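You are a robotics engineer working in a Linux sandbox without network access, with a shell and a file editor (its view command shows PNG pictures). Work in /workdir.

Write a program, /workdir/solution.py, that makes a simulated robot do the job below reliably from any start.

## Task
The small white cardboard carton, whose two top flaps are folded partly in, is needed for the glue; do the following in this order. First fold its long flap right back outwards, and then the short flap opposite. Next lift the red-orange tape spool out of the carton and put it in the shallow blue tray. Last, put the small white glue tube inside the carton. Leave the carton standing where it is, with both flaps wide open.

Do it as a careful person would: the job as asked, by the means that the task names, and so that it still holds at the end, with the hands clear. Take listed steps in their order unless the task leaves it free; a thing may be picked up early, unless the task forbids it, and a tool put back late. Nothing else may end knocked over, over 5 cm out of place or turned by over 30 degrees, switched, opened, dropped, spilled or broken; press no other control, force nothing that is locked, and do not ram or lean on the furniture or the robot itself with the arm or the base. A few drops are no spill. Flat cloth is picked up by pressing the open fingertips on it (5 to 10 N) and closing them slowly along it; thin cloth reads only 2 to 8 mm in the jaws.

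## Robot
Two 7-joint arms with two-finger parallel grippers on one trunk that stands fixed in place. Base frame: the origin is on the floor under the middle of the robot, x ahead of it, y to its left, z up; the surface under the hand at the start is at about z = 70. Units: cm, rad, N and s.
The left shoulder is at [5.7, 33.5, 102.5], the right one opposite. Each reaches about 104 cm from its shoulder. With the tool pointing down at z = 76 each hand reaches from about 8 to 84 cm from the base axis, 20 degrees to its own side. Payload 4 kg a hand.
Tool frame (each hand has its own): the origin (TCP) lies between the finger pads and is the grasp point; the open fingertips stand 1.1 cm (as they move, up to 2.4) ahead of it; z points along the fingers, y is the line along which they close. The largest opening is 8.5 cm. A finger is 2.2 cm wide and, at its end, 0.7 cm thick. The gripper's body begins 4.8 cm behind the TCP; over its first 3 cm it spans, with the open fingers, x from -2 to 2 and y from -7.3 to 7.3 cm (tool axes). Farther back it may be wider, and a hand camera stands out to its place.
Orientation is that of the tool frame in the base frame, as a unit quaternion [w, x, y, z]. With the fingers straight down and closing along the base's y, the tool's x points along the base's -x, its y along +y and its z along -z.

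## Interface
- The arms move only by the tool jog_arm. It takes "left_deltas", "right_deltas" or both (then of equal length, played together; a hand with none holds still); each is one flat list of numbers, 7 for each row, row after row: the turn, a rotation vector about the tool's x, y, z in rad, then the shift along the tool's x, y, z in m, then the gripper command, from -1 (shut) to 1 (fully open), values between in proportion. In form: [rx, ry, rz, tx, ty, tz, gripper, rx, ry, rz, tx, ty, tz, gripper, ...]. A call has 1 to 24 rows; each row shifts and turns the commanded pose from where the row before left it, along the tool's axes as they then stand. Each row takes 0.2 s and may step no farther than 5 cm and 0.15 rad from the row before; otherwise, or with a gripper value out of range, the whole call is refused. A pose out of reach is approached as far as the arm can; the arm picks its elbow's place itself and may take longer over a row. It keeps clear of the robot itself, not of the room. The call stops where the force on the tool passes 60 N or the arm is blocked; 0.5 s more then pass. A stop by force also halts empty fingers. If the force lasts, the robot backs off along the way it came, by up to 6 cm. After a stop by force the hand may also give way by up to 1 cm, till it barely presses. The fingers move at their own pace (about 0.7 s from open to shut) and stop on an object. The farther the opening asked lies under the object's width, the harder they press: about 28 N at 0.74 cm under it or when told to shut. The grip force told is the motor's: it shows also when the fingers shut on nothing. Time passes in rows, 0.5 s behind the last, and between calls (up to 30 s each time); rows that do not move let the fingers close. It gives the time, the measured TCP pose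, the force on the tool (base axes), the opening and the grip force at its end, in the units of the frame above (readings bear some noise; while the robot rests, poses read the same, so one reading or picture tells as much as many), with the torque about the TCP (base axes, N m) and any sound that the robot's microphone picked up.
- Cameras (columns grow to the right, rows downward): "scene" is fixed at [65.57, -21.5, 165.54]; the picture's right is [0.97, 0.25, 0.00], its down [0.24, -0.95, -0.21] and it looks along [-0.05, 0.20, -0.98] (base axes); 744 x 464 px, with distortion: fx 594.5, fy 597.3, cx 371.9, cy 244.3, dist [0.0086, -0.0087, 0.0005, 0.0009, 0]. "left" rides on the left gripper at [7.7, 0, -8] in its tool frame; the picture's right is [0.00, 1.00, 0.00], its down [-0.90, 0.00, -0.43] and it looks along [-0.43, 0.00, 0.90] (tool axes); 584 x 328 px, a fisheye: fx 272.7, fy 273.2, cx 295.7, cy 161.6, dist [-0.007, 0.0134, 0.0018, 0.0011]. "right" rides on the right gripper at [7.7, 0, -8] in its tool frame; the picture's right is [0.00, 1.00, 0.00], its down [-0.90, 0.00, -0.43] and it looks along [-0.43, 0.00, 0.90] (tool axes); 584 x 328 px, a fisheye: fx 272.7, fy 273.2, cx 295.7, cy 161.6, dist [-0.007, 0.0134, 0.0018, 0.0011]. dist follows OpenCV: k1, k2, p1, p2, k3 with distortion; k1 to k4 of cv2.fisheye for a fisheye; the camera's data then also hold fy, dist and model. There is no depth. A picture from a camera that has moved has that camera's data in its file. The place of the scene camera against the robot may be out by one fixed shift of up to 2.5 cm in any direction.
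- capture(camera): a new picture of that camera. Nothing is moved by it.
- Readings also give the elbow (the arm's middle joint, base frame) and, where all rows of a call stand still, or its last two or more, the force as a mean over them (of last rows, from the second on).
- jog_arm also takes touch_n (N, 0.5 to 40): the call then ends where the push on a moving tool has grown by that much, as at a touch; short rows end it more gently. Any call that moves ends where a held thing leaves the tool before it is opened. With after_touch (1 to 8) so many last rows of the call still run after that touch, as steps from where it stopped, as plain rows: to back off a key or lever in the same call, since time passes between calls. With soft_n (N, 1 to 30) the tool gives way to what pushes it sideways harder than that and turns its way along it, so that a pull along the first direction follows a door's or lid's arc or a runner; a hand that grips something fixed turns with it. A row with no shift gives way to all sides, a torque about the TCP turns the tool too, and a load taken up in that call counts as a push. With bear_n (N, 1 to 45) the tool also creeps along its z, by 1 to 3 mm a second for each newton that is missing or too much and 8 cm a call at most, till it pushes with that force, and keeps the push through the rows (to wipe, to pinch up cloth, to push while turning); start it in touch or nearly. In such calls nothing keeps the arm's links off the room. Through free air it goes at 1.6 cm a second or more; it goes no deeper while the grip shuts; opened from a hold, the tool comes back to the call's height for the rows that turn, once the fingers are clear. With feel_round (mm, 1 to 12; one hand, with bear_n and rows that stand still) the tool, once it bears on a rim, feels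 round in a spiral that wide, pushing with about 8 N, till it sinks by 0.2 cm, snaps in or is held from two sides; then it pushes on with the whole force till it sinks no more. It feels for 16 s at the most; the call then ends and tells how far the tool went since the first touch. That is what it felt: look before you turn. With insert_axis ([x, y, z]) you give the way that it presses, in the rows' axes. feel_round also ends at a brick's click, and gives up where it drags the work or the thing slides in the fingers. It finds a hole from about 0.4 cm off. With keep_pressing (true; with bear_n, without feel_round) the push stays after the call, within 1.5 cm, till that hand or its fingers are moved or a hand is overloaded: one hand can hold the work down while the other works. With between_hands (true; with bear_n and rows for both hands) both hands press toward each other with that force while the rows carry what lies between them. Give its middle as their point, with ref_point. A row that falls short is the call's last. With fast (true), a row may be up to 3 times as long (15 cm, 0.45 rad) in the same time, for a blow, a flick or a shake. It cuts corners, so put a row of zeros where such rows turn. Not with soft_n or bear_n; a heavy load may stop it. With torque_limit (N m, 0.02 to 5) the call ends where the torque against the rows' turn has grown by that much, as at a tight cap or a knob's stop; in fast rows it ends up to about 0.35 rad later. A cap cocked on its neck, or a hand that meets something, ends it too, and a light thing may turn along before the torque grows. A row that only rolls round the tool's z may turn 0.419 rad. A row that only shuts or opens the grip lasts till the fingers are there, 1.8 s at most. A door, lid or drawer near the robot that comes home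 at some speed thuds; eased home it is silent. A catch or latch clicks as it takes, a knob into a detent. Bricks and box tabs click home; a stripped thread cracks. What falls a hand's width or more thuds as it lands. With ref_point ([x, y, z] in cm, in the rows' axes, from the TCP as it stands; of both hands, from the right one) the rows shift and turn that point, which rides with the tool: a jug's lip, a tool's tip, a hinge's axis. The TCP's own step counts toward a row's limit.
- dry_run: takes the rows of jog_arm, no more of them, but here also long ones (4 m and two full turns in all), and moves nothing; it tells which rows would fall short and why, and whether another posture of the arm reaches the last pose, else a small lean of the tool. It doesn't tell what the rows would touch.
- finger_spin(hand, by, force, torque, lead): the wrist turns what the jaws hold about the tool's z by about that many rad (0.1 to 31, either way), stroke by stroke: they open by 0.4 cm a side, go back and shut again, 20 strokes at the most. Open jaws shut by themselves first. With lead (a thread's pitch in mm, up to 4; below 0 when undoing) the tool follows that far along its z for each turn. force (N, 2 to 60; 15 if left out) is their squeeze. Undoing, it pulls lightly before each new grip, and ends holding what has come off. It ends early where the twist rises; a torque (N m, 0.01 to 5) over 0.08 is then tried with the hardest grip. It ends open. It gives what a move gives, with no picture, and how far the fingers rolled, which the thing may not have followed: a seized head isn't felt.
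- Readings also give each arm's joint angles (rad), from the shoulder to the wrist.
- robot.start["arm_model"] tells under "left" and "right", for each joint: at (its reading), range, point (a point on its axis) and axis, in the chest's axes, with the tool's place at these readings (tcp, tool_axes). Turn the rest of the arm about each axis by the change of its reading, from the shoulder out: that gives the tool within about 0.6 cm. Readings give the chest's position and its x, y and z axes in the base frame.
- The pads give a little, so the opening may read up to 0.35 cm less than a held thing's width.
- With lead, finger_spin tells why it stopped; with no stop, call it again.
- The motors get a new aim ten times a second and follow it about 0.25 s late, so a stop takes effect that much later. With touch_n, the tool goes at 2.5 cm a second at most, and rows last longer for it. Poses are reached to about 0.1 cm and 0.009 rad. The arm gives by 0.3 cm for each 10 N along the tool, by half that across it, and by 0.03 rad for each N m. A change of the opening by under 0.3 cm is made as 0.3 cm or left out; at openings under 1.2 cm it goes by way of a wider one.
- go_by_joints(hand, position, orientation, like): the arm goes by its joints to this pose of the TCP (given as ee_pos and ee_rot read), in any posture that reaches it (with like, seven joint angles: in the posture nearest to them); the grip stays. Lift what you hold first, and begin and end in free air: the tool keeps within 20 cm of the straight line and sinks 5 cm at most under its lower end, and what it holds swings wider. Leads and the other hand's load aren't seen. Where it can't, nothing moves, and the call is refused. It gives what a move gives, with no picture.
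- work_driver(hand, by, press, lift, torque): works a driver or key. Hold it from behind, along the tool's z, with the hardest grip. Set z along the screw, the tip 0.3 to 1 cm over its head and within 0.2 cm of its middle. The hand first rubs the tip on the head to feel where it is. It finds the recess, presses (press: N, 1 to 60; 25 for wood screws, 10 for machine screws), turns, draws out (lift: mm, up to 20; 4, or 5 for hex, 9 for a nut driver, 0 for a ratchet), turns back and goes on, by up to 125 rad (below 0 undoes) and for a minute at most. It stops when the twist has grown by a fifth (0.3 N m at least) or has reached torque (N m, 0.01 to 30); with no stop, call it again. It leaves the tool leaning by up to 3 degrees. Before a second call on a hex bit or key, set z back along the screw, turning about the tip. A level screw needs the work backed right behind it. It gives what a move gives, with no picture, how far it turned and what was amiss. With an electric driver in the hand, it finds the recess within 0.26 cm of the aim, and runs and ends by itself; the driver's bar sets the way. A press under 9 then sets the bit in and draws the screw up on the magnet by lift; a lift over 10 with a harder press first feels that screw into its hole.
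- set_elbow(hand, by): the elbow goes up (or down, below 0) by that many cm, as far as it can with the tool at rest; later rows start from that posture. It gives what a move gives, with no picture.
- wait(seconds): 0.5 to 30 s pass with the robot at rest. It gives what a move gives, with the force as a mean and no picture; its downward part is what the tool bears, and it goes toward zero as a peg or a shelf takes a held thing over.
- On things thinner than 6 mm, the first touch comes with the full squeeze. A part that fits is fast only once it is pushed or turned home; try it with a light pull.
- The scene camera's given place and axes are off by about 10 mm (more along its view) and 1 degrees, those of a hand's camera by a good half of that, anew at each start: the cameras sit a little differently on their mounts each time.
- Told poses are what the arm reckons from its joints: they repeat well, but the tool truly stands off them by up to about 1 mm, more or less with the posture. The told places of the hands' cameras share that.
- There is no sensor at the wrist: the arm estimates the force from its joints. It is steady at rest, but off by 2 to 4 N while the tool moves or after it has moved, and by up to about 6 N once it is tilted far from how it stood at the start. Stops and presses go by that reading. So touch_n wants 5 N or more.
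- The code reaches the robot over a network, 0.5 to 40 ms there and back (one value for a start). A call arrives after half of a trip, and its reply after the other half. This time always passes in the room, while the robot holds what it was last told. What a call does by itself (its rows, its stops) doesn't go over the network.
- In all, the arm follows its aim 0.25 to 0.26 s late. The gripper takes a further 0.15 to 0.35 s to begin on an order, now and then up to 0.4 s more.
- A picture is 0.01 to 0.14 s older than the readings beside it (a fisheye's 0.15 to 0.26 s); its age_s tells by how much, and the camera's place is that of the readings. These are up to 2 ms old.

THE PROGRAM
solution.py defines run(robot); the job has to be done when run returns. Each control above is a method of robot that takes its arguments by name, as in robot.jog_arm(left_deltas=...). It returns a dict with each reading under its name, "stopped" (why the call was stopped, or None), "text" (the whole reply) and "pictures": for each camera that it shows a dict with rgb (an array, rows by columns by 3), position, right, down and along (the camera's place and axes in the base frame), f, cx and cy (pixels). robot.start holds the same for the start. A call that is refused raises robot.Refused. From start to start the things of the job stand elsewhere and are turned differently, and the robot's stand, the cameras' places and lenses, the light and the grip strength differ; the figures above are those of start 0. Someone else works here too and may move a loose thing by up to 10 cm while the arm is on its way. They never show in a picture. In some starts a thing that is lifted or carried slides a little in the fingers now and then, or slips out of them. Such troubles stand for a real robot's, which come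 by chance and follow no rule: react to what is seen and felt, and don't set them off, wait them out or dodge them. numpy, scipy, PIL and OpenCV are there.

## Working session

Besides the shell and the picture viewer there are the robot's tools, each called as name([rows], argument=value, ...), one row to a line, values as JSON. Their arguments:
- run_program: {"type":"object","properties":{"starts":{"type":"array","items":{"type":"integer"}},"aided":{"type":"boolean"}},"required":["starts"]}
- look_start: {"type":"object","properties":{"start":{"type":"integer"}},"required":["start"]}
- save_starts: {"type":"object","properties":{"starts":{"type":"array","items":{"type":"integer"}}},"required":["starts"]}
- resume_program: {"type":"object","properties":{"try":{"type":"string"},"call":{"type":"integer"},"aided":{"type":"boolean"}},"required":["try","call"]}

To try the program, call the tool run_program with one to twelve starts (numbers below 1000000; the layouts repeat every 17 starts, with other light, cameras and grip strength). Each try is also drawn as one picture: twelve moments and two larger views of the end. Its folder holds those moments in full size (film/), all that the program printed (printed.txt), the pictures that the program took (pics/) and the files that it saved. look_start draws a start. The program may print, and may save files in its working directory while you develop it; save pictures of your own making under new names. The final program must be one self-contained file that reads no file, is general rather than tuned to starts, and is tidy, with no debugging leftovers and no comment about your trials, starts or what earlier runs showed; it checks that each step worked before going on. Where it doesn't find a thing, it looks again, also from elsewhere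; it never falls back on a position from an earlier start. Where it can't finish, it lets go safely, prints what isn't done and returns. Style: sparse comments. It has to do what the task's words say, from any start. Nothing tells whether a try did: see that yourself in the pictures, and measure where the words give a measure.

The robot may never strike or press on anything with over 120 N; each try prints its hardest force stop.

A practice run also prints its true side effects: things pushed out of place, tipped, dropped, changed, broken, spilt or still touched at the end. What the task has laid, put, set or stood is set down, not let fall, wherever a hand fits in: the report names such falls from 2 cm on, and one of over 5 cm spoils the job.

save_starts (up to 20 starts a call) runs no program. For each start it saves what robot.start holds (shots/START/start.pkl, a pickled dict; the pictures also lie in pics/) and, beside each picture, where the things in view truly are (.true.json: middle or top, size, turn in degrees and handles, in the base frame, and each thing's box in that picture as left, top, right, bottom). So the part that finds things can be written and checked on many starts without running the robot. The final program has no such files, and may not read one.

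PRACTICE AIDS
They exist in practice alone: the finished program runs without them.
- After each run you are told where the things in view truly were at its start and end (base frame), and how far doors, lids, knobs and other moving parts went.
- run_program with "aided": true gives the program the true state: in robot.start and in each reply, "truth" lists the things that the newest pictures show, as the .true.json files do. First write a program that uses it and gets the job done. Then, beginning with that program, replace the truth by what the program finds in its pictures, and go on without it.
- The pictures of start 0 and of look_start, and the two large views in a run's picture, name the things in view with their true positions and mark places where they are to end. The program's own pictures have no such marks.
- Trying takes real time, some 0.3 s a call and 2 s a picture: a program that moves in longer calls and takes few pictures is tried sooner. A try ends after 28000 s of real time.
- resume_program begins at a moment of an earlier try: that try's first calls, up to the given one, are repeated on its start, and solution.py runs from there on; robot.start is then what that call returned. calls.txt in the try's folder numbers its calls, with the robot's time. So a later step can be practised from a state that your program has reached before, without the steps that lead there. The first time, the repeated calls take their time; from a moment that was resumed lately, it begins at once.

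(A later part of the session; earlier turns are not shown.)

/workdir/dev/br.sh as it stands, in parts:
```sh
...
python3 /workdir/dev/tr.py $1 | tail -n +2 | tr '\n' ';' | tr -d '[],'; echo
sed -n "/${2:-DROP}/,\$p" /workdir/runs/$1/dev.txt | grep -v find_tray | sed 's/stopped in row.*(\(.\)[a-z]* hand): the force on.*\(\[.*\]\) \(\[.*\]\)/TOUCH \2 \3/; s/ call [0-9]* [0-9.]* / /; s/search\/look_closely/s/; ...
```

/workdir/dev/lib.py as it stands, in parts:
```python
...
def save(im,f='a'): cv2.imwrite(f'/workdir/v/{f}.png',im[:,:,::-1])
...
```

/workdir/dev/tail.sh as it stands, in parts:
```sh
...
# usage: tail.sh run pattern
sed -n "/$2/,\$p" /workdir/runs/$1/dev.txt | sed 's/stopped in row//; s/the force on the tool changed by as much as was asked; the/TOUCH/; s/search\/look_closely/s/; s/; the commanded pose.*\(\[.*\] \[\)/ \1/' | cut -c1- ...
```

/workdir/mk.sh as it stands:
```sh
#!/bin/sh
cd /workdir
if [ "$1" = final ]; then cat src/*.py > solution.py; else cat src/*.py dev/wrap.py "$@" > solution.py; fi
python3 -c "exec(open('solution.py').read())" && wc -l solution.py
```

```bash
cd /workdir && for s in 1 2 8 12 14 16; do echo == $s; sed -n '/TRAYOFF/,$p' runs/036_start$s/dev.txt | sed 's/stopped in row.*(\(.\)[a-z]* hand): the force on.*\(\[.*\]\) \(\[.*\]\)/TOUCH \3/; s/ call [0-9]* [0-9.]* / /; s/search\/look_closely/s/; s/move_spool\///; s/find_//; s/^ *//; s/  */ /g' | grep -v "^carton" | cut -c1-100 | head -40; done
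```

```text
== 1
TRAYOFF [ 62.5 -37. 70. ] [ 0. 10. 0.]
LOOK 7 left spool_from_carton [78.08 5.1 79.43]
spool [78.06 4.86 71.43] yaw 90 tilt 0 m 1.00
grip 3.85 -> 3.91 [78.09 5.1 79.45] lean 27
grip 4.55 -> 4.61 [78.09 5.04 75.44] lean 28
grip 3.6 -> 4.25 [77.99 5.15 73.75] lean 28
LOOK 8 left spool_to_tray [ 62.28 -26.97 79.26]
tray [ 62.5 -38. 70. ] yaw 112 tilt 0 m 0.90
LOOK 9 left spool_to_tray [ 61.09 -34.64 79.16]
tray [ 62.5 -37.5 70. ] yaw 112 tilt 0 m 0.52
STOP call 56 spool_to_tray TOUCH [ 42.25 -42.07 98.13]
grip 5.45 -> 5.47 [ 60.95 -34.8 73.84] lean 28
LOOK 10 left locate_spool/s [ 58.15 -31.28 85.11]
spool [ 61.14 -34.95 71.41] yaw 90 tilt 0 m 0.92
tray [ 62.5 -37.5 70. ] yaw 112 tilt 0 m 0.99
END 106.0 calls 63 looks 11
== 2
TRAYOFF [ 73. -34. 70.] [ 0. 10. 0.]
LOOK 7 right spool_from_carton [72.95 -5.08 79.66]
spool [73.01 -5.04 71.4 ] yaw 90 tilt 0 m 0.90
grip 3.85 -> 3.86 [72.95 -5.08 79.66] lean 0
grip 4.55 -> 4.56 [73.01 -5.14 75.04] lean 0
grip 3.6 -> 4.29 [73.07 -5.07 73.48] lean 0
STOP call 42 spool_to_tray/carry stopped in row 3 (right hand): the held thing left the tool; the co
grip 3.6 -> 3.67 [73.08 -5. 78.95] lean 0
LOOK 8 right locate_spool/s [72.48 -5.26 85.98]
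spool [73.06 -5.05 71.4 ] yaw 90 tilt 0 m 0.93
tray None
LOOK 9 right spool_from_carton [72.96 -5.07 79.67]
spool [73.09 -5. 71.41] yaw 90 tilt 0 m 0.90
grip 3.85 -> 3.94 [72.96 -5.07 79.68] lean 0
grip 4.55 -> 4.52 [73.17 -5.12 75.08] lean 0
grip 3.6 -> 4.29 [73.01 -5.05 73.39] lean 0
STOP call 59 spool_to_tray/carry stopped in row 3 (right hand): the held thing left the tool; the co
grip 3.6 -> 3.63 [73.09 -4.96 78.86] lean 0
LOOK 10 right locate_spool/s [72.51 -5.21 85.92]
spool [73.21 -4.92 71.4 ] yaw 90 tilt 0 m 0.90
tray None
LOOK 11 right spool_from_carton [73.13 -5.07 79.62]
spool [73.24 -4.9 71.41] yaw 90 tilt 0 m 0.87
LOOK 12 right locate_spool/s [72.68 -5.17 85.98]
spool [73.16 -4.91 71.4 ] yaw 90 tilt 0 m 0.92
tray [ 72.5 -33. 70. ] yaw 112 tilt 0 m 0.65
LOOK 13 right spool_from_carton [72.96 -5.14 79.67]
spool [73.2 -4.9 71.41] yaw 90 tilt 0 m 0.90
grip 3.85 -> 3.82 [72.95 -5.14 79.67] lean 0
grip 4.55 -> 4.56 [73.09 -5.14 75.08] lean 0
grip 3.6 -> 4.25 [73.08 -5.15 73.47] lean 0
LOOK 14 right spool_to_tray [ 72.47 -33.23 79.04]
tray [ 73. -34. 70.] yaw 112 tilt 0 m 0.46
LOOK 15 right spool_to_tray [ 73. -34.19 78.92]
tray [ 73. -34. 70.] yaw 112 tilt 0 m 0.50
STOP call 99 spool_to_tray TOUCH [ 73.11 -34.24 73.54]
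grip 5.45 -> 5.5 [ 73. -34.23 73.44] lean 0
LOOK 16 right locate_spool/s [ 73.11 -34.06 86.03]
spool [ 72.95 -33.95 71.4 ] yaw 90 tilt 0 m 0.96
tray [ 73. -34. 70.] yaw 112 tilt 0 m 0.99
== 8
TRAYOFF [ 69. -31. 70.] [5.74 8.19 0. ]
LOOK 7 right spool_from_carton [68.05 0.02 79.75]
spool [67.99 0.07 71.4 ] yaw 90 tilt 0 m 0.90
grip 3.85 -> 3.88 [68.05 0.02 79.74] lean 0
grip 4.55 -> 4.56 [67.92 0.01 75.1 ] lean 0
grip 3.6 -> 4.23 [67.99 -0. 73.46] lean 0
STOP call 42 spool_to_tray/carry stopped in row 3 (right hand): the held thing left the tool; the co
STOP call 43 spool_to_tray/carry stopped in row 1 (right hand): the held thing left the tool; the co
grip 3.6 -> 3.64 [68. 0.02 78.88] lean 0
LOOK 8 right locate_spool/s [68.07 0.04 86.02]
spool [68.16 0.1 71.4 ] yaw 90 tilt 0 m 0.93
tray [ 69.5 -29.5 70. ] yaw 150 tilt 0 m 0.72
LOOK 9 right spool_from_carton [67.97 0.06 79.61]
spool [68.15 0.12 71.4 ] yaw 90 tilt 0 m 0.89
grip 3.85 -> 3.88 [67.98 0.05 79.61] lean 0
grip 4.55 -> 4.56 [68.04 0.15 75.14] lean 0
grip 3.6 -> 4.28 [68.05 -0.04 73.41] lean 0
LOOK 10 right spool_to_tray [ 69.63 -29.7 78.89]
tray [ 69. -31. 70.] yaw 150 tilt 0 m 0.50
LOOK 11 right spool_to_tray [ 69.05 -31.11 78.89]
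tray [ 69. -31. 70.] yaw 150 tilt 0 m 0.60
STOP call 69 spool_to_tray TOUCH [ 69.11 -31.16 73.52]
grip 5.48 -> 5.47 [ 69.1 -31.16 73.52] lean 0
LOOK 12 right locate_spool/s [ 69.04 -30.98 85.99]
spool [ 69.08 -31.06 71.4 ] yaw 90 tilt 0 m 1.00
tray [ 69. -31. 70.] yaw 150 tilt 0 m 0.98
END 105.6 calls 76 looks 13
== 12
TRAYOFF [ 62. -48.5 70. ] [ 0. 10. 0.]
LOOK 7 right spool_from_carton [72.93 -5.08 79.67]
spool [72.98 -5.03 71.38] yaw 90 tilt 0 m 0.90
grip 3.85 -> 3.91 [72.94 -5.08 79.7 ] lean 0
grip 4.55 -> 4.6 [72.99 -5.05 75.19] lean 0
grip 3.6 -> 4.26 [72.99 -5.02 73.41] lean 0
LOOK 8 right spool_to_tray [ 61.94 -38.54 78.81]
tray None
LOOK 9 right spool_to_tray [ 62.01 -47.52 78.92]
tray [ 61.5 -48.5 70. ] yaw 112 tilt 0 m 0.44
LOOK 10 right spool_to_tray [ 61.52 -48.43 78.85]
tray [ 61.5 -48.5 70. ] yaw 112 tilt 0 m 0.51
STOP call 54 spool_to_tray TOUCH [ 61.58 -48.49 73.48]
grip 5.46 -> 5.47 [ 61.57 -48.49 73.47] lean 0
LOOK 11 right locate_spool/s [ 61.58 -48.54 86.02]
spool [ 61.53 -48.52 71.39] yaw 90 tilt 0 m 0.97
tray [ 61.5 -48.5 70. ] yaw 112 tilt 0 m 0.99
END 94.0 calls 61 looks 12
== 14
TRAYOFF [ 60.5 -42.5 70. ] [ 0. 10. 0.]
LOOK 7 right spool_from_carton [73.04 -4.99 79.69]
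spool [73.04 -4.95 71.38] yaw 90 tilt 0 m 0.90
grip 3.85 -> 3.84 [73.04 -4.99 79.69] lean 0
grip 4.55 -> 4.51 [72.97 -4.98 75.13] lean 0
grip 3.6 -> 4.24 [73.02 -5.05 73.32] lean 0
LOOK 8 right spool_to_tray [ 60.46 -32.54 78.91]
tray None
LOOK 9 right spool_to_tray [ 60.44 -41.56 78.74]
tray [ 60. -43. 70.] yaw 135 tilt 0 m 0.47
LOOK 10 right spool_to_tray [ 60.01 -43.11 78.74]
tray [ 60. -43. 70.] yaw 135 tilt 0 m 0.57
STOP call 54 spool_to_tray TOUCH [ 59.96 -43.1 73.43]
grip 5.44 -> 5.48 [ 59.96 -43.1 73.43] lean 0
LOOK 11 right locate_spool/s [ 60.03 -42.9 85.94]
spool [ 59.97 -42.91 71.38] yaw 90 tilt 0 m 1.00
tray [ 60. -43. 70.] yaw 135 tilt 0 m 0.99
END 87.2 calls 61 looks 12
== 16
TRAYOFF [ 53. -38.5 70. ] [-5.74 8.19 0. ]
LOOK 8 right spool_from_carton [68.05 -5.09 79.71]
spool [68.05 -5.05 71.42] yaw 90 tilt 0 m 0.90
grip 3.85 -> 3.89 [68.05 -5.09 79.72] lean 0
grip 4.55 -> 4.56 [67.95 -5.08 75.05] lean 0
grip 3.6 -> 4.24 [68.07 -5.08 73.42] lean 0
LOOK 9 right spool_to_tray [ 47.33 -30.37 78.87]
tray [ 53.5 -34.5 70. ] yaw 135 tilt 0 m 0.46
LOOK 10 right spool_to_tray [ 53.53 -34.46 78.98]
tray None
LOOK 11 right spool_to_tray [ 53.54 -43.59 78.83]
tray [ 52.5 -38.5 70. ] yaw 38 tilt 0 m 0.73
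LOOK 12 right spool_to_tray [ 52.51 -38.46 78.85]
tray [ 52.5 -38. 70. ] yaw 38 tilt 0 m 0.61
STOP call 61 spool_to_tray TOUCH [ 52.59 -38.52 73.5 ]
grip 5.44 -> 5.47 [ 52.58 -38.52 73.49] lean 0
LOOK 13 right locate_spool/s [ 52.56 -38.45 85.96]
spool [ 52.5 -38.46 71.4 ] yaw 90 tilt 0 m 0.87
tray [ 52.5 -38.5 70. ] yaw 38 tilt 0 m 0.99
END 102.8 calls 68 looks 14
```

```bash
cd /workdir && ./mk.sh final && grep -nE "Spy|DROPS|TRAYOFF|truth|open\(|pickle|imwrite" solution.py; awk 'length>120' solution.py; md5sum solution.py
```

```text
1239 solution.py
b58c302044c13e91992ea769259d8d63  solution.py
```

run_program(starts=[176,177,178,179,180,181,182,183,184,185,186,187])

```text
start 176: the program ran to its end; ended at 130 s after 83 calls; force stops 0; side effects: none; picture: runs/037_start176/film.png
truly, at the start (base frame, cm): white box lid middle [73.0, -4.3, 76.8], turned to 125.0 degrees (shut 175.0, open 0.0); white box flap middle [73.0, -6.4, 75.9], turned to -125.0 degrees (shut -170.0, open 0.0); orange tape spool middle [73.0, -5.0, 71.4], turned -90.0 degrees; board tray top [62.8, -38.5, 70.2], turned 17.0 degrees; white glue tube middle [59.0, 12.3, 70.5], turned 14.0 degrees; white card box middle [73.0, -5.0, 72.1], turned 0.0 degrees; blue board tray middle [62.8, -38.5, 71.2], turned 17.0 degrees; narrow charger lead tip middle [84.3, -49.3, 70.3], turned 179.0 degrees; steel alcohol dish middle [68.2, -65.2, 71.6], turned -90.0 degrees; empty red can middle [81.6, 40.4, 76.8], turned -132.0 degrees
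truly, at the end (base frame, cm): white box lid middle [73.0, 0.6, 74.3], turned to 2.3 degrees (shut 175.0, open 0.0); white box flap middle [73.1, -9.5, 74.3], turned to -3.4 degrees (shut -170.0, open 0.0); orange tape spool middle [63.1, -38.6, 71.5], turned -90.0 degrees; board tray top [62.8, -38.5, 70.2], turned 17.0 degrees; white glue tube middle [73.1, -5.0, 70.6], turned -1.0 degrees; white card box middle [73.1, -5.0, 72.1], turned 0.0 degrees; blue board tray middle [62.8, -38.5, 71.2], turned 17.0 degrees; grey scrap tray middle [56.3, -70.2, 71.2], turned -90.0 degrees; steel alcohol dish middle [68.2, -65.2, 71.6], turned -90.0 degrees
truly, parts that move: white box lid turns from 175 (shut) to 0 (open) degrees: 125 at the start, 2.3 to 125 on the way, 2.3 at the end; white box flap turns from -170 (shut) to 0 (open) degrees: -125 at the start, -125 to -3.4 on the way, -3.4 at the end; pliers handle turns from 0 (shut) to 38 (open) degrees: 0 at the start, 0 to 0 on the way, 0 at the end; curved tweezers arm turns from 0 (shut) to 4 (open) degrees: -0 at the start, -0 to -0 on the way, -0 at the end
The job is done.

start 177: the program ran to its end; ended at 138 s after 89 calls; force stops 0; side effects: none; picture: runs/037_start177/film.png
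truly, at the start (base frame, cm): white box lid middle [73.0, 5.7, 76.8], turned to 125.0 degrees (shut 175.0, open 0.0); white box flap middle [73.0, 3.6, 75.9], turned to -125.0 degrees (shut -170.0, open 0.0); orange tape spool middle [73.0, 5.0, 71.4], turned -90.0 degrees; board tray top [65.6, -12.0, 70.2], turned 95.0 degrees; white glue tube middle [66.1, 6.2, 70.5], turned 74.0 degrees; white card box middle [73.0, 5.0, 72.1], turned 0.0 degrees; blue board tray middle [65.6, -12.0, 71.2], turned 95.0 degrees
truly, at the end (base frame, cm): white box lid middle [78.4, 3.2, 74.2], turned to 0.3 degrees (shut 175.0, open 0.0); white box flap middle [79.1, -6.9, 74.3], turned to -3.4 degrees (shut -170.0, open 0.0); orange tape spool middle [65.5, -12.0, 71.5], turned -160.0 degrees; board tray top [65.6, -12.0, 70.2], turned 95.0 degrees; white glue tube middle [79.1, -2.4, 70.6], turned -175.0 degrees; white card box middle [78.8, -2.4, 72.1], turned 4.0 degrees; grey scrap tray middle [56.3, -60.2, 71.2], turned -90.0 degrees; steel alcohol dish middle [68.2, -55.2, 71.6], turned -90.0 degrees; sponge middle [68.0, -65.8, 71.6]; blue phone cover middle [57.5, -74.5, 71.1], turned 0.0 degrees
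truly, parts that move: white box lid turns from 175 (shut) to 0 (open) degrees: 125 at the start, 0.3 to 125 on the way, 0.3 at the end; white box flap turns from -170 (shut) to 0 (open) degrees: -125 at the start, -125 to -3.4 on the way, -3.4 at the end; pliers handle turns from 0 (shut) to 38 (open) degrees: 0 at the start, 0 to 0 on the way, 0 at the end
The job is done.

start 178: the program ran to its end; ended at 251 s after 156 calls; force stops 0; side effects: none; picture: runs/037_start178/film.png
truly, at the start (base frame, cm): white box lid middle [68.0, 0.7, 76.8], turned to 125.0 degrees (shut 175.0, open 0.0); white box flap middle [68.0, -1.4, 75.9], turned to -125.0 degrees (shut -170.0, open 0.0); orange tape spool middle [68.0, 0.0, 71.4], turned -90.0 degrees; board tray top [69.2, -30.8, 70.2], turned 153.0 degrees; white glue tube middle [52.0, 22.7, 70.5], turned -29.0 degrees; white card box middle [68.0, 0.0, 72.1], turned 0.0 degrees; blue board tray middle [69.2, -30.8, 71.2], turned 153.0 degrees
truly, at the end (base frame, cm): white box lid middle [68.0, 5.6, 74.3], turned to 2.6 degrees (shut 175.0, open 0.0); white box flap middle [68.0, -4.5, 74.2], turned to -0.6 degrees (shut -170.0, open 0.0); orange tape spool middle [69.3, -31.1, 71.5], turned -96.0 degrees; board tray top [69.2, -30.8, 70.2], turned 153.0 degrees; white glue tube middle [67.8, 0.0, 70.6], turned -4.0 degrees; white card box middle [68.0, 0.0, 72.1], turned 0.0 degrees; grey scrap tray middle [51.3, -65.2, 71.2], turned -90.0 degrees; steel alcohol dish middle [63.2, -60.2, 71.6], turned -90.0 degrees; blue board tray middle [69.2, -30.8, 71.2], turned 153.0 degrees; empty red can middle [76.6, 45.4, 76.8], turned -132.0 degrees; sponge middle [63.0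, -70.8, 71.6]
truly, parts that move: white box lid turns from 175 (shut) to 0 (open) degrees: 125 at the start, 2.6 to 125 on the way, 2.6 at the end; white box flap turns from -170 (shut) to 0 (open) degrees: -125 at the start, -125 to -0.6 on the way, -0.6 at the end; pliers handle turns from 0 (shut) to 38 (open) degrees: 0 at the start, 0 to 0 on the way, 0 at the end
The job is done.

start 179: the program ran to its end; ended at 148 s after 100 calls; force stops 0; side effects: none; picture: runs/037_start179/film.png
truly, at the start (base frame, cm): white box lid middle [68.0, -4.3, 76.8], turned to 125.0 degrees (shut 175.0, open 0.0); white box flap middle [68.0, -6.4, 75.9], turned to -125.0 degrees (shut -170.0, open 0.0); orange tape spool middle [68.0, -5.0, 71.4], turned -90.0 degrees; board tray top [52.5, -31.1, 70.2], turned 122.0 degrees; white glue tube middle [49.8, 25.6, 70.5], turned -15.0 degrees; white card box middle [68.0, -5.0, 72.1], turned 0.0 degrees; blue board tray middle [52.5, -31.1, 71.2], turned 122.0 degrees; empty red can middle [76.6, 40.4, 76.8], turned -132.0 degrees
truly, at the end (base frame, cm): white box lid middle [67.9, 0.6, 74.2], turned to 1.2 degrees (shut 175.0, open 0.0); white box flap middle [68.0, -9.5, 74.2], turned to -0.6 degrees (shut -170.0, open 0.0); orange tape spool middle [52.4, -31.1, 71.5], turned -90.0 degrees; board tray top [52.5, -31.1, 70.2], turned 122.0 degrees; white glue tube middle [67.9, -5.0, 70.6], turned 1.0 degrees; white card box middle [67.9, -5.0, 72.1], turned 1.0 degrees; blue board tray middle [52.5, -31.1, 71.2], turned 122.0 degrees; grey scrap tray middle [51.3, -70.2, 71.2], turned -90.0 degrees; empty red can middle [76.6, 40.4, 76.8], turned -132.0 degrees; steel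 alcohol dish middle [63.2, -65.2, 71.6], turned -90.0 degrees
truly, parts that move: white box lid turns from 175 (shut) to 0 (open) degrees: 125 at the start, 1.2 to 125 on the way, 1.2 at the end; white box flap turns from -170 (shut) to 0 (open) degrees: -125 at the start, -125 to -0.6 on the way, -0.6 at the end; curved tweezers arm turns from 0 (shut) to 4 (open) degrees: -0 at the start, -0 to -0 on the way, -0 at the end
The job is done.

start 180: the program ran to its end; ended at 194 s after 107 calls; force stops 0; side effects: none; picture: runs/037_start180/film.png
truly, at the start (base frame, cm): white box lid middle [73.0, 0.7, 76.8], turned to 125.0 degrees (shut 175.0, open 0.0); white box flap middle [73.0, -1.4, 75.9], turned to -125.0 degrees (shut -170.0, open 0.0); orange tape spool middle [73.0, 0.0, 71.4], turned -90.0 degrees; board tray top [65.7, -31.3, 70.2], turned 131.0 degrees; white glue tube middle [62.6, 6.4, 70.5], turned -134.0 degrees; white card box middle [73.0, 0.0, 72.1], turned 0.0 degrees; blue board tray middle [65.7, -31.3, 71.2], turned 131.0 degrees
truly, at the end (base frame, cm): white box lid middle [73.0, 5.6, 74.3], turned to 2.3 degrees (shut 175.0, open 0.0); white box flap middle [73.0, -4.6, 74.2], turned to -2.4 degrees (shut -170.0, open 0.0); orange tape spool middle [65.4, -31.5, 71.5], turned -180.0 degrees; board tray top [65.7, -31.3, 70.2], turned 131.0 degrees; white glue tube middle [73.0, 0.1, 70.6], turned 179.0 degrees; white card box middle [73.0, 0.0, 72.1], turned 0.0 degrees; blue board tray middle [65.7, -31.3, 71.2], turned 131.0 degrees; grey scrap tray middle [56.3, -65.2, 71.2], turned -90.0 degrees; steel alcohol dish middle [68.2, -60.2, 71.6], turned -90.0 degrees
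truly, parts that move: white box lid turns from 175 (shut) to 0 (open) degrees: 125 at the start, 2.3 to 125 on the way, 2.3 at the end; white box flap turns from -170 (shut) to 0 (open) degrees: -125 at the start, -125 to -2.4 on the way, -2.4 at the end; pliers handle turns from 0 (shut) to 38 (open) degrees: 0 at the start, 0 to 0 on the way, 0 at the end
The job is done.

start 181: the program ran to its end; ended at 130 s after 83 calls; force stops 0; side effects: none; picture: runs/037_start181/film.png
truly, at the start (base frame, cm): white box lid middle [68.0, 0.7, 76.8], turned to 125.0 degrees (shut 175.0, open 0.0); white box flap middle [68.0, -1.4, 75.9], turned to -125.0 degrees (shut -170.0, open 0.0); orange tape spool middle [68.0, 0.0, 71.4], turned -90.0 degrees; board tray top [61.9, -19.1, 70.2], turned -63.0 degrees; white glue tube middle [67.2, 23.7, 70.5], turned -59.0 degrees; white card box middle [68.0, 0.0, 72.1], turned 0.0 degrees; blue board tray middle [61.9, -19.1, 71.2], turned -63.0 degrees; empty red can middle [76.6, 45.4, 76.8], turned -132.0 degrees
truly, at the end (base frame, cm): white box lid middle [68.0, 5.6, 74.3], turned to 2.5 degrees (shut 175.0, open 0.0); white box flap middle [68.0, -4.6, 74.2], turned to -2.4 degrees (shut -170.0, open 0.0); orange tape spool middle [62.0, -19.1, 71.5], turned -89.0 degrees; board tray top [61.9, -19.1, 70.2], turned -63.0 degrees; white glue tube middle [67.9, 0.0, 70.6], turned 1.0 degrees; white card box middle [68.0, -0.1, 72.1], turned 0.0 degrees; grey scrap tray middle [51.3, -65.2, 71.2], turned -90.0 degrees; steel alcohol dish middle [63.2, -60.2, 71.6], turned -90.0 degrees; blue board tray middle [61.9, -19.1, 71.2], turned -63.0 degrees; empty red can middle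 [76.6, 45.4, 76.8], turned -132.0 degrees; sponge middle [63.0, -70.8, 71.6]
truly, parts that move: white box lid turns from 175 (shut) to 0 (open) degrees: 125 at the start, 2.5 to 125 on the way, 2.5 at the end; white box flap turns from -170 (shut) to 0 (open) degrees: -125 at the start, -125 to -2.4 on the way, -2.4 at the end; pliers handle turns from 0 (shut) to 38 (open) degrees: 0 at the start, 0 to 0 on the way, 0 at the end; foil tape tail turns from 0 (shut) to 100 (open) degrees: -0.2 at the start, -0.2 to -0.2 on the way, -0.2 at the end; foil tape tail turns from 0 (shut) to 100 (open) degrees: -0.2 at the start, -0.2 to -0.2 on the way, -0.2 at the end; foil tape tail turns from 0 (shut) to 100 (open) degrees: 0.2 at the start, 0.2 to 0.2 on the way, 0.2 at the end; curved tweezers arm turns from 0 (shut) to 4 (open) degrees: -0 at the start, -0 to -0 on the way, -0 at the end
The job is done.

start 182: the program ran to its end; ended at 129 s after 83 calls; force stops 0; side effects: none; picture: runs/037_start182/film.png
truly, at the start (base frame, cm): white box lid middle [73.0, -4.3, 76.8], turned to 125.0 degrees (shut 175.0, open 0.0); white box flap middle [73.0, -6.4, 75.9], turned to -125.0 degrees (shut -170.0, open 0.0); board tray top [61.7, -48.3, 70.2], turned -71.0 degrees; white glue tube middle [67.4, 7.0, 70.5], turned 15.0 degrees; white card box middle [73.0, -5.0, 72.1], turned 0.0 degrees; blue board tray middle [61.7, -48.3, 71.2], turned -71.0 degrees; steel alcohol dish middle [68.2, -65.2, 71.6], turned -90.0 degrees; narrow charger lead tip middle [84.3, -49.3, 70.3], turned 179.0 degrees; grey scrap tray middle [56.3, -70.2, 71.2], turned -90.0 degrees; wide charger lead tip middle [90.9, -46.8, 70.3], turned 135.0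 degrees; yellow power strip middle [85.4, -62.6, 72.6], turned -104.0 degrees
truly, at the end (base frame, cm): white box lid middle [73.0, 0.6, 74.1], turned to -0.0 degrees (shut 175.0, open 0.0); white box flap middle [73.1, -9.6, 74.2], turned to -0.5 degrees (shut -170.0, open 0.0); orange tape spool middle [62.0, -48.6, 71.5], turned -89.0 degrees; board tray top [61.7, -48.3, 70.2], turned -71.0 degrees; white glue tube middle [73.0, -4.9, 70.6], turned 1.0 degrees; white card box middle [73.0, -5.0, 72.1], turned 1.0 degrees; blue board tray middle [61.7, -48.3, 71.2], turned -71.0 degrees; grey scrap tray middle [56.3, -70.2, 71.2], turned -90.0 degrees; steel alcohol dish middle [68.2, -65.2, 71.6], turned -90.0 degrees
truly, parts that move: white box lid turns from 175 (shut) to 0 (open) degrees: 125 at the start, -0 to 125 on the way, -0 at the end; white box flap turns from -170 (shut) to 0 (open) degrees: -125 at the start, -125 to -0.5 on the way, -0.5 at the end; pliers handle turns from 0 (shut) to 38 (open) degrees: 0 at the start, 0 to 0 on the way, 0 at the end; curved tweezers arm turns from 0 (shut) to 4 (open) degrees: -0 at the start, -0 to -0 on the way, -0 at the end
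The job is done.

start 183: the program ran to its end; ended at 131 s after 84 calls; force stops 0; side effects: none; picture: runs/037_start183/film.png
truly, at the start (base frame, cm): white box lid middle [78.0, 5.7, 76.8], turned to 125.0 degrees (shut 175.0, open 0.0); white box flap middle [78.0, 3.6, 75.9], turned to -125.0 degrees (shut -170.0, open 0.0); orange tape spool middle [78.0, 5.0, 71.4], turned -90.0 degrees; board tray top [77.5, -15.7, 70.2], turned 97.0 degrees; white glue tube middle [69.5, 22.2, 70.5], turned -62.0 degrees; white card box middle [78.0, 5.0, 72.1], turned 0.0 degrees; blue board tray middle [77.5, -15.7, 71.2], turned 97.0 degrees
truly, at the end (base frame, cm): white box lid middle [78.1, 10.7, 74.3], turned to 2.4 degrees (shut 175.0, open 0.0); white box flap middle [78.1, 0.5, 74.2], turned to -1.1 degrees (shut -170.0, open 0.0); orange tape spool middle [77.9, -16.1, 71.5], turned -34.0 degrees; board tray top [77.5, -15.7, 70.2], turned 97.0 degrees; white glue tube middle [78.0, 5.0, 70.6], turned 0.0 degrees; white card box middle [78.1, 5.0, 72.1], turned 0.0 degrees; grey scrap tray middle [61.3, -60.2, 71.2], turned -90.0 degrees; steel alcohol dish middle [73.2, -55.2, 71.6], turned -90.0 degrees
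truly, parts that move: white box lid turns from 175 (shut) to 0 (open) degrees: 125 at the start, 2.4 to 125 on the way, 2.4 at the end; white box flap turns from -170 (shut) to 0 (open) degrees: -125 at the start, -125 to -1.1 on the way, -1.1 at the end; near board catch slides from 0 (shut) to 1 (open) mm: -0 at the start, -0 to -0 on the way, -0 at the end; pliers handle turns from 0 (shut) to 38 (open) degrees: 0 at the start, 0 to 0 on the way, 0 at the end
The job is done.

start 184: the program ran to its end; ended at 155 s after 100 calls; force stops 0; side effects: none; picture: runs/037_start184/film.png
truly, at the start (base frame, cm): white box lid middle [73.0, -4.3, 76.8], turned to 125.0 degrees (shut 175.0, open 0.0); white box flap middle [73.0, -6.4, 75.9], turned to -125.0 degrees (shut -170.0, open 0.0); orange tape spool middle [73.0, -5.0, 71.4], turned -90.0 degrees; board tray top [59.9, -42.7, 70.2], turned -48.0 degrees; white glue tube middle [57.9, 20.5, 70.5], turned -38.0 degrees; white card box middle [73.0, -5.0, 72.1], turned 0.0 degrees; blue board tray middle [59.9, -42.7, 71.2], turned -48.0 degrees
truly, at the end (base frame, cm): white box lid middle [73.0, 0.6, 74.3], turned to 2.2 degrees (shut 175.0, open 0.0); white box flap middle [73.0, -9.6, 74.2], turned to -0.7 degrees (shut -170.0, open 0.0); orange tape spool middle [60.1, -42.6, 71.5], turned -90.0 degrees; board tray top [59.9, -42.7, 70.2], turned -48.0 degrees; white glue tube middle [73.0, -5.0, 70.6], turned 1.0 degrees; white card box middle [73.0, -5.0, 72.1], turned 0.0 degrees; blue board tray middle [59.9, -42.7, 71.2], turned -48.0 degrees; grey scrap tray middle [56.3, -70.2, 71.2], turned -90.0 degrees; steel alcohol dish middle [68.2, -65.2, 71.6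], turned -90.0 degrees
truly, parts that move: white box lid turns from 175 (shut) to 0 (open) degrees: 125 at the start, 2.2 to 125 on the way, 2.2 at the end; white box flap turns from -170 (shut) to 0 (open) degrees: -125 at the start, -125 to -0.7 on the way, -0.7 at the end; near board catch slides from 0 (shut) to 1 (open) mm: -0 at the start, -0 to -0 on the way, -0 at the end; foil tape tail turns from 0 (shut) to 100 (open) degrees: -0.2 at the start, -0.2 to -0.2 on the way, -0.2 at the end
The job is done.

start 185: the program ran to its end; ended at 132 s after 85 calls; force stops 0; side effects: none; picture: runs/037_start185/film.png
truly, at the start (base frame, cm): white box lid middle [73.0, -4.3, 76.8], turned to 125.0 degrees (shut 175.0, open 0.0); white box flap middle [73.0, -6.4, 75.9], turned to -125.0 degrees (shut -170.0, open 0.0); orange tape spool middle [73.0, -5.0, 71.4], turned -90.0 degrees; board tray top [59.7, -35.9, 70.2], turned -176.0 degrees; white glue tube middle [58.8, 15.5, 70.5], turned 176.0 degrees; white card box middle [73.0, -5.0, 72.1], turned 0.0 degrees; blue board tray middle [59.7, -35.9, 71.2], turned -176.0 degrees; empty red can middle [81.6, 40.4, 76.8], turned -132.0 degrees
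truly, at the end (base frame, cm): white box lid middle [73.1, 0.6, 74.3], turned to 2.1 degrees (shut 175.0, open 0.0); white box flap middle [73.0, -9.6, 74.2], turned to -1.2 degrees (shut -170.0, open 0.0); orange tape spool middle [60.0, -36.2, 71.5], turned -90.0 degrees; board tray top [59.7, -35.9, 70.2], turned -176.0 degrees; white glue tube middle [73.1, -5.1, 70.6], turned 179.0 degrees; white card box middle [73.0, -5.1, 72.1], turned 0.0 degrees; blue board tray middle [59.7, -35.9, 71.2], turned -176.0 degrees; grey scrap tray middle [56.3, -70.2, 71.2], turned -90.0 degrees; steel alcohol dish middle [68.2, -65.2, 71.6], turned -90.0 degrees; empty red can middle [81.6, 40.4, 76.8], turned -132.0 degrees
truly, parts that move: white box lid turns from 175 (shut) to 0 (open) degrees: 125 at the start, 2.1 to 125 on the way, 2.1 at the end; white box flap turns from -170 (shut) to 0 (open) degrees: -125 at the start, -125 to -1.2 on the way, -1.2 at the end
The job is done.

start 186: the program ran to its end; ended at 204 s after 114 calls; force stops 0; side effects: none; picture: runs/037_start186/film.png
truly, at the start (base frame, cm): white box lid middle [68.0, -4.3, 76.8], turned to 125.0 degrees (shut 175.0, open 0.0); white box flap middle [68.0, -6.4, 75.9], turned to -125.0 degrees (shut -170.0, open 0.0); orange tape spool middle [68.0, -5.0, 71.4], turned -90.0 degrees; board tray top [52.7, -38.1, 70.2], turned -142.0 degrees; white glue tube middle [54.8, 36.8, 70.5], turned 91.0 degrees; white card box middle [68.0, -5.0, 72.1], turned 0.0 degrees; blue board tray middle [52.7, -38.1, 71.2], turned -142.0 degrees
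truly, at the end (base frame, cm): white box lid middle [68.0, 0.6, 74.3], turned to 2.1 degrees (shut 175.0, open 0.0); white box flap middle [68.0, -9.5, 74.3], turned to -3.2 degrees (shut -170.0, open 0.0); orange tape spool middle [53.0, -37.7, 71.5], turned -90.0 degrees; board tray top [52.7, -38.1, 70.2], turned -142.0 degrees; white glue tube middle [68.1, -4.9, 70.6], turned 178.0 degrees; white card box middle [68.0, -5.0, 72.1], turned 0.0 degrees; blue board tray middle [52.7, -38.1, 71.2], turned -142.0 degrees; grey scrap tray middle [51.3, -70.2, 71.2], turned -90.0 degrees; empty red can middle [76.6, 40.4, 76.8], turned -132.0 degrees; steel alcohol dish middle [63.2, -65.2, 71.6], turned -90.0 degrees
truly, parts that move: white box lid turns from 175 (shut) to 0 (open) degrees: 125 at the start, 2.1 to 125 on the way, 2.1 at the end; white box flap turns from -170 (shut) to 0 (open) degrees: -125 at the start, -125 to -3.2 on the way, -3.2 at the end; pliers handle turns from 0 (shut) to 38 (open) degrees: 0 at the start, 0 to 0 on the way, 0 at the end
The job is done.

start 187: the program ran to its end; ended at 131 s after 84 calls; force stops 0; side effects: none; picture: runs/037_start187/film.png
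truly, at the start (base frame, cm): white box lid middle [73.0, -4.3, 76.8], turned to 125.0 degrees (shut 175.0, open 0.0); white box flap middle [73.0, -6.4, 75.9], turned to -125.0 degrees (shut -170.0, open 0.0); board tray top [71.9, -19.3, 70.2], turned 15.0 degrees; white glue tube middle [66.3, 31.3, 70.5], turned -103.0 degrees; white card box middle [73.0, -5.0, 72.1], turned 0.0 degrees; blue board tray middle [71.9, -19.3, 71.2], turned 15.0 degrees; empty red can middle [81.6, 40.4, 76.8], turned -132.0 degrees
truly, at the end (base frame, cm): white box lid middle [73.0, 0.6, 74.2], turned to 1.8 degrees (shut 175.0, open 0.0); white box flap middle [72.9, -9.6, 74.2], turned to -0.7 degrees (shut -170.0, open 0.0); orange tape spool middle [71.8, -19.5, 71.5], turned -90.0 degrees; board tray top [71.9, -19.3, 70.2], turned 15.0 degrees; white glue tube middle [73.1, -5.1, 70.6], turned 179.0 degrees; white card box middle [73.0, -5.1, 72.1], turned 0.0 degrees; grey scrap tray middle [56.3, -70.2, 71.2], turned -90.0 degrees; steel alcohol dish middle [68.2, -65.2, 71.6], turned -90.0 degrees
truly, parts that move: white box lid turns from 175 (shut) to 0 (open) degrees: 125 at the start, 1.8 to 125 on the way, 1.8 at the end; white box flap turns from -170 (shut) to 0 (open) degrees: -125 at the start, -125 to -0.7 on the way, -0.7 at the end
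The job is done.
```

```bash
cd /workdir && python3 - <<'E'
from PIL import Image
ims=[Image.open(f'runs/037_start{s}/film.png').convert('RGB').crop((0,0,1280,600)) for s in (177,178,180,186)]
for k in (0,1):
    m=Image.new('RGB',(1280,1200))
    m.paste(ims[2*k],(0,0)); m.paste(ims[2*k+1],(0,600)); m.save(f'v/{"ab"[k]}.png')
E
for s in 177 178 179 180 184 186; do echo $s $(ls runs/037_start$s/pics | grep json | grep -v ^000 | sed 's/.json//; s/_left/L/; s/_right/R/' | tr '\n' ' '); done
```

```text
177 005L 010R 015R 020R 030R 033R 041R 045R 061R 069R 076L 079L 093L 096L 107L
178 005L 010R 015R 020R 027R 031R 038R 042R 059R 065R 075R 079R 089R 097R 104L 107L 121L 125L 128L 140L 150L 156L 161L 184L
179 005L 010R 015R 020R 027R 031R 038R 042R 057R 066R 073L 076L 091L 094L 106L 119L
180 005L 010R 015R 020R 030R 034R 041R 045R 059R 067R 074L 077L 096R 103R 108R 130L
184 005L 010R 015R 020R 027R 031R 038R 042R 056R 064R 070L 074L 090L 095L 109L 120L
186 005L 010R 015L 020R 025R 033R 037R 044R 048R 062R 070R 077R 085R 092R 098L 103R 108L 112L 115L 128L 138L
```

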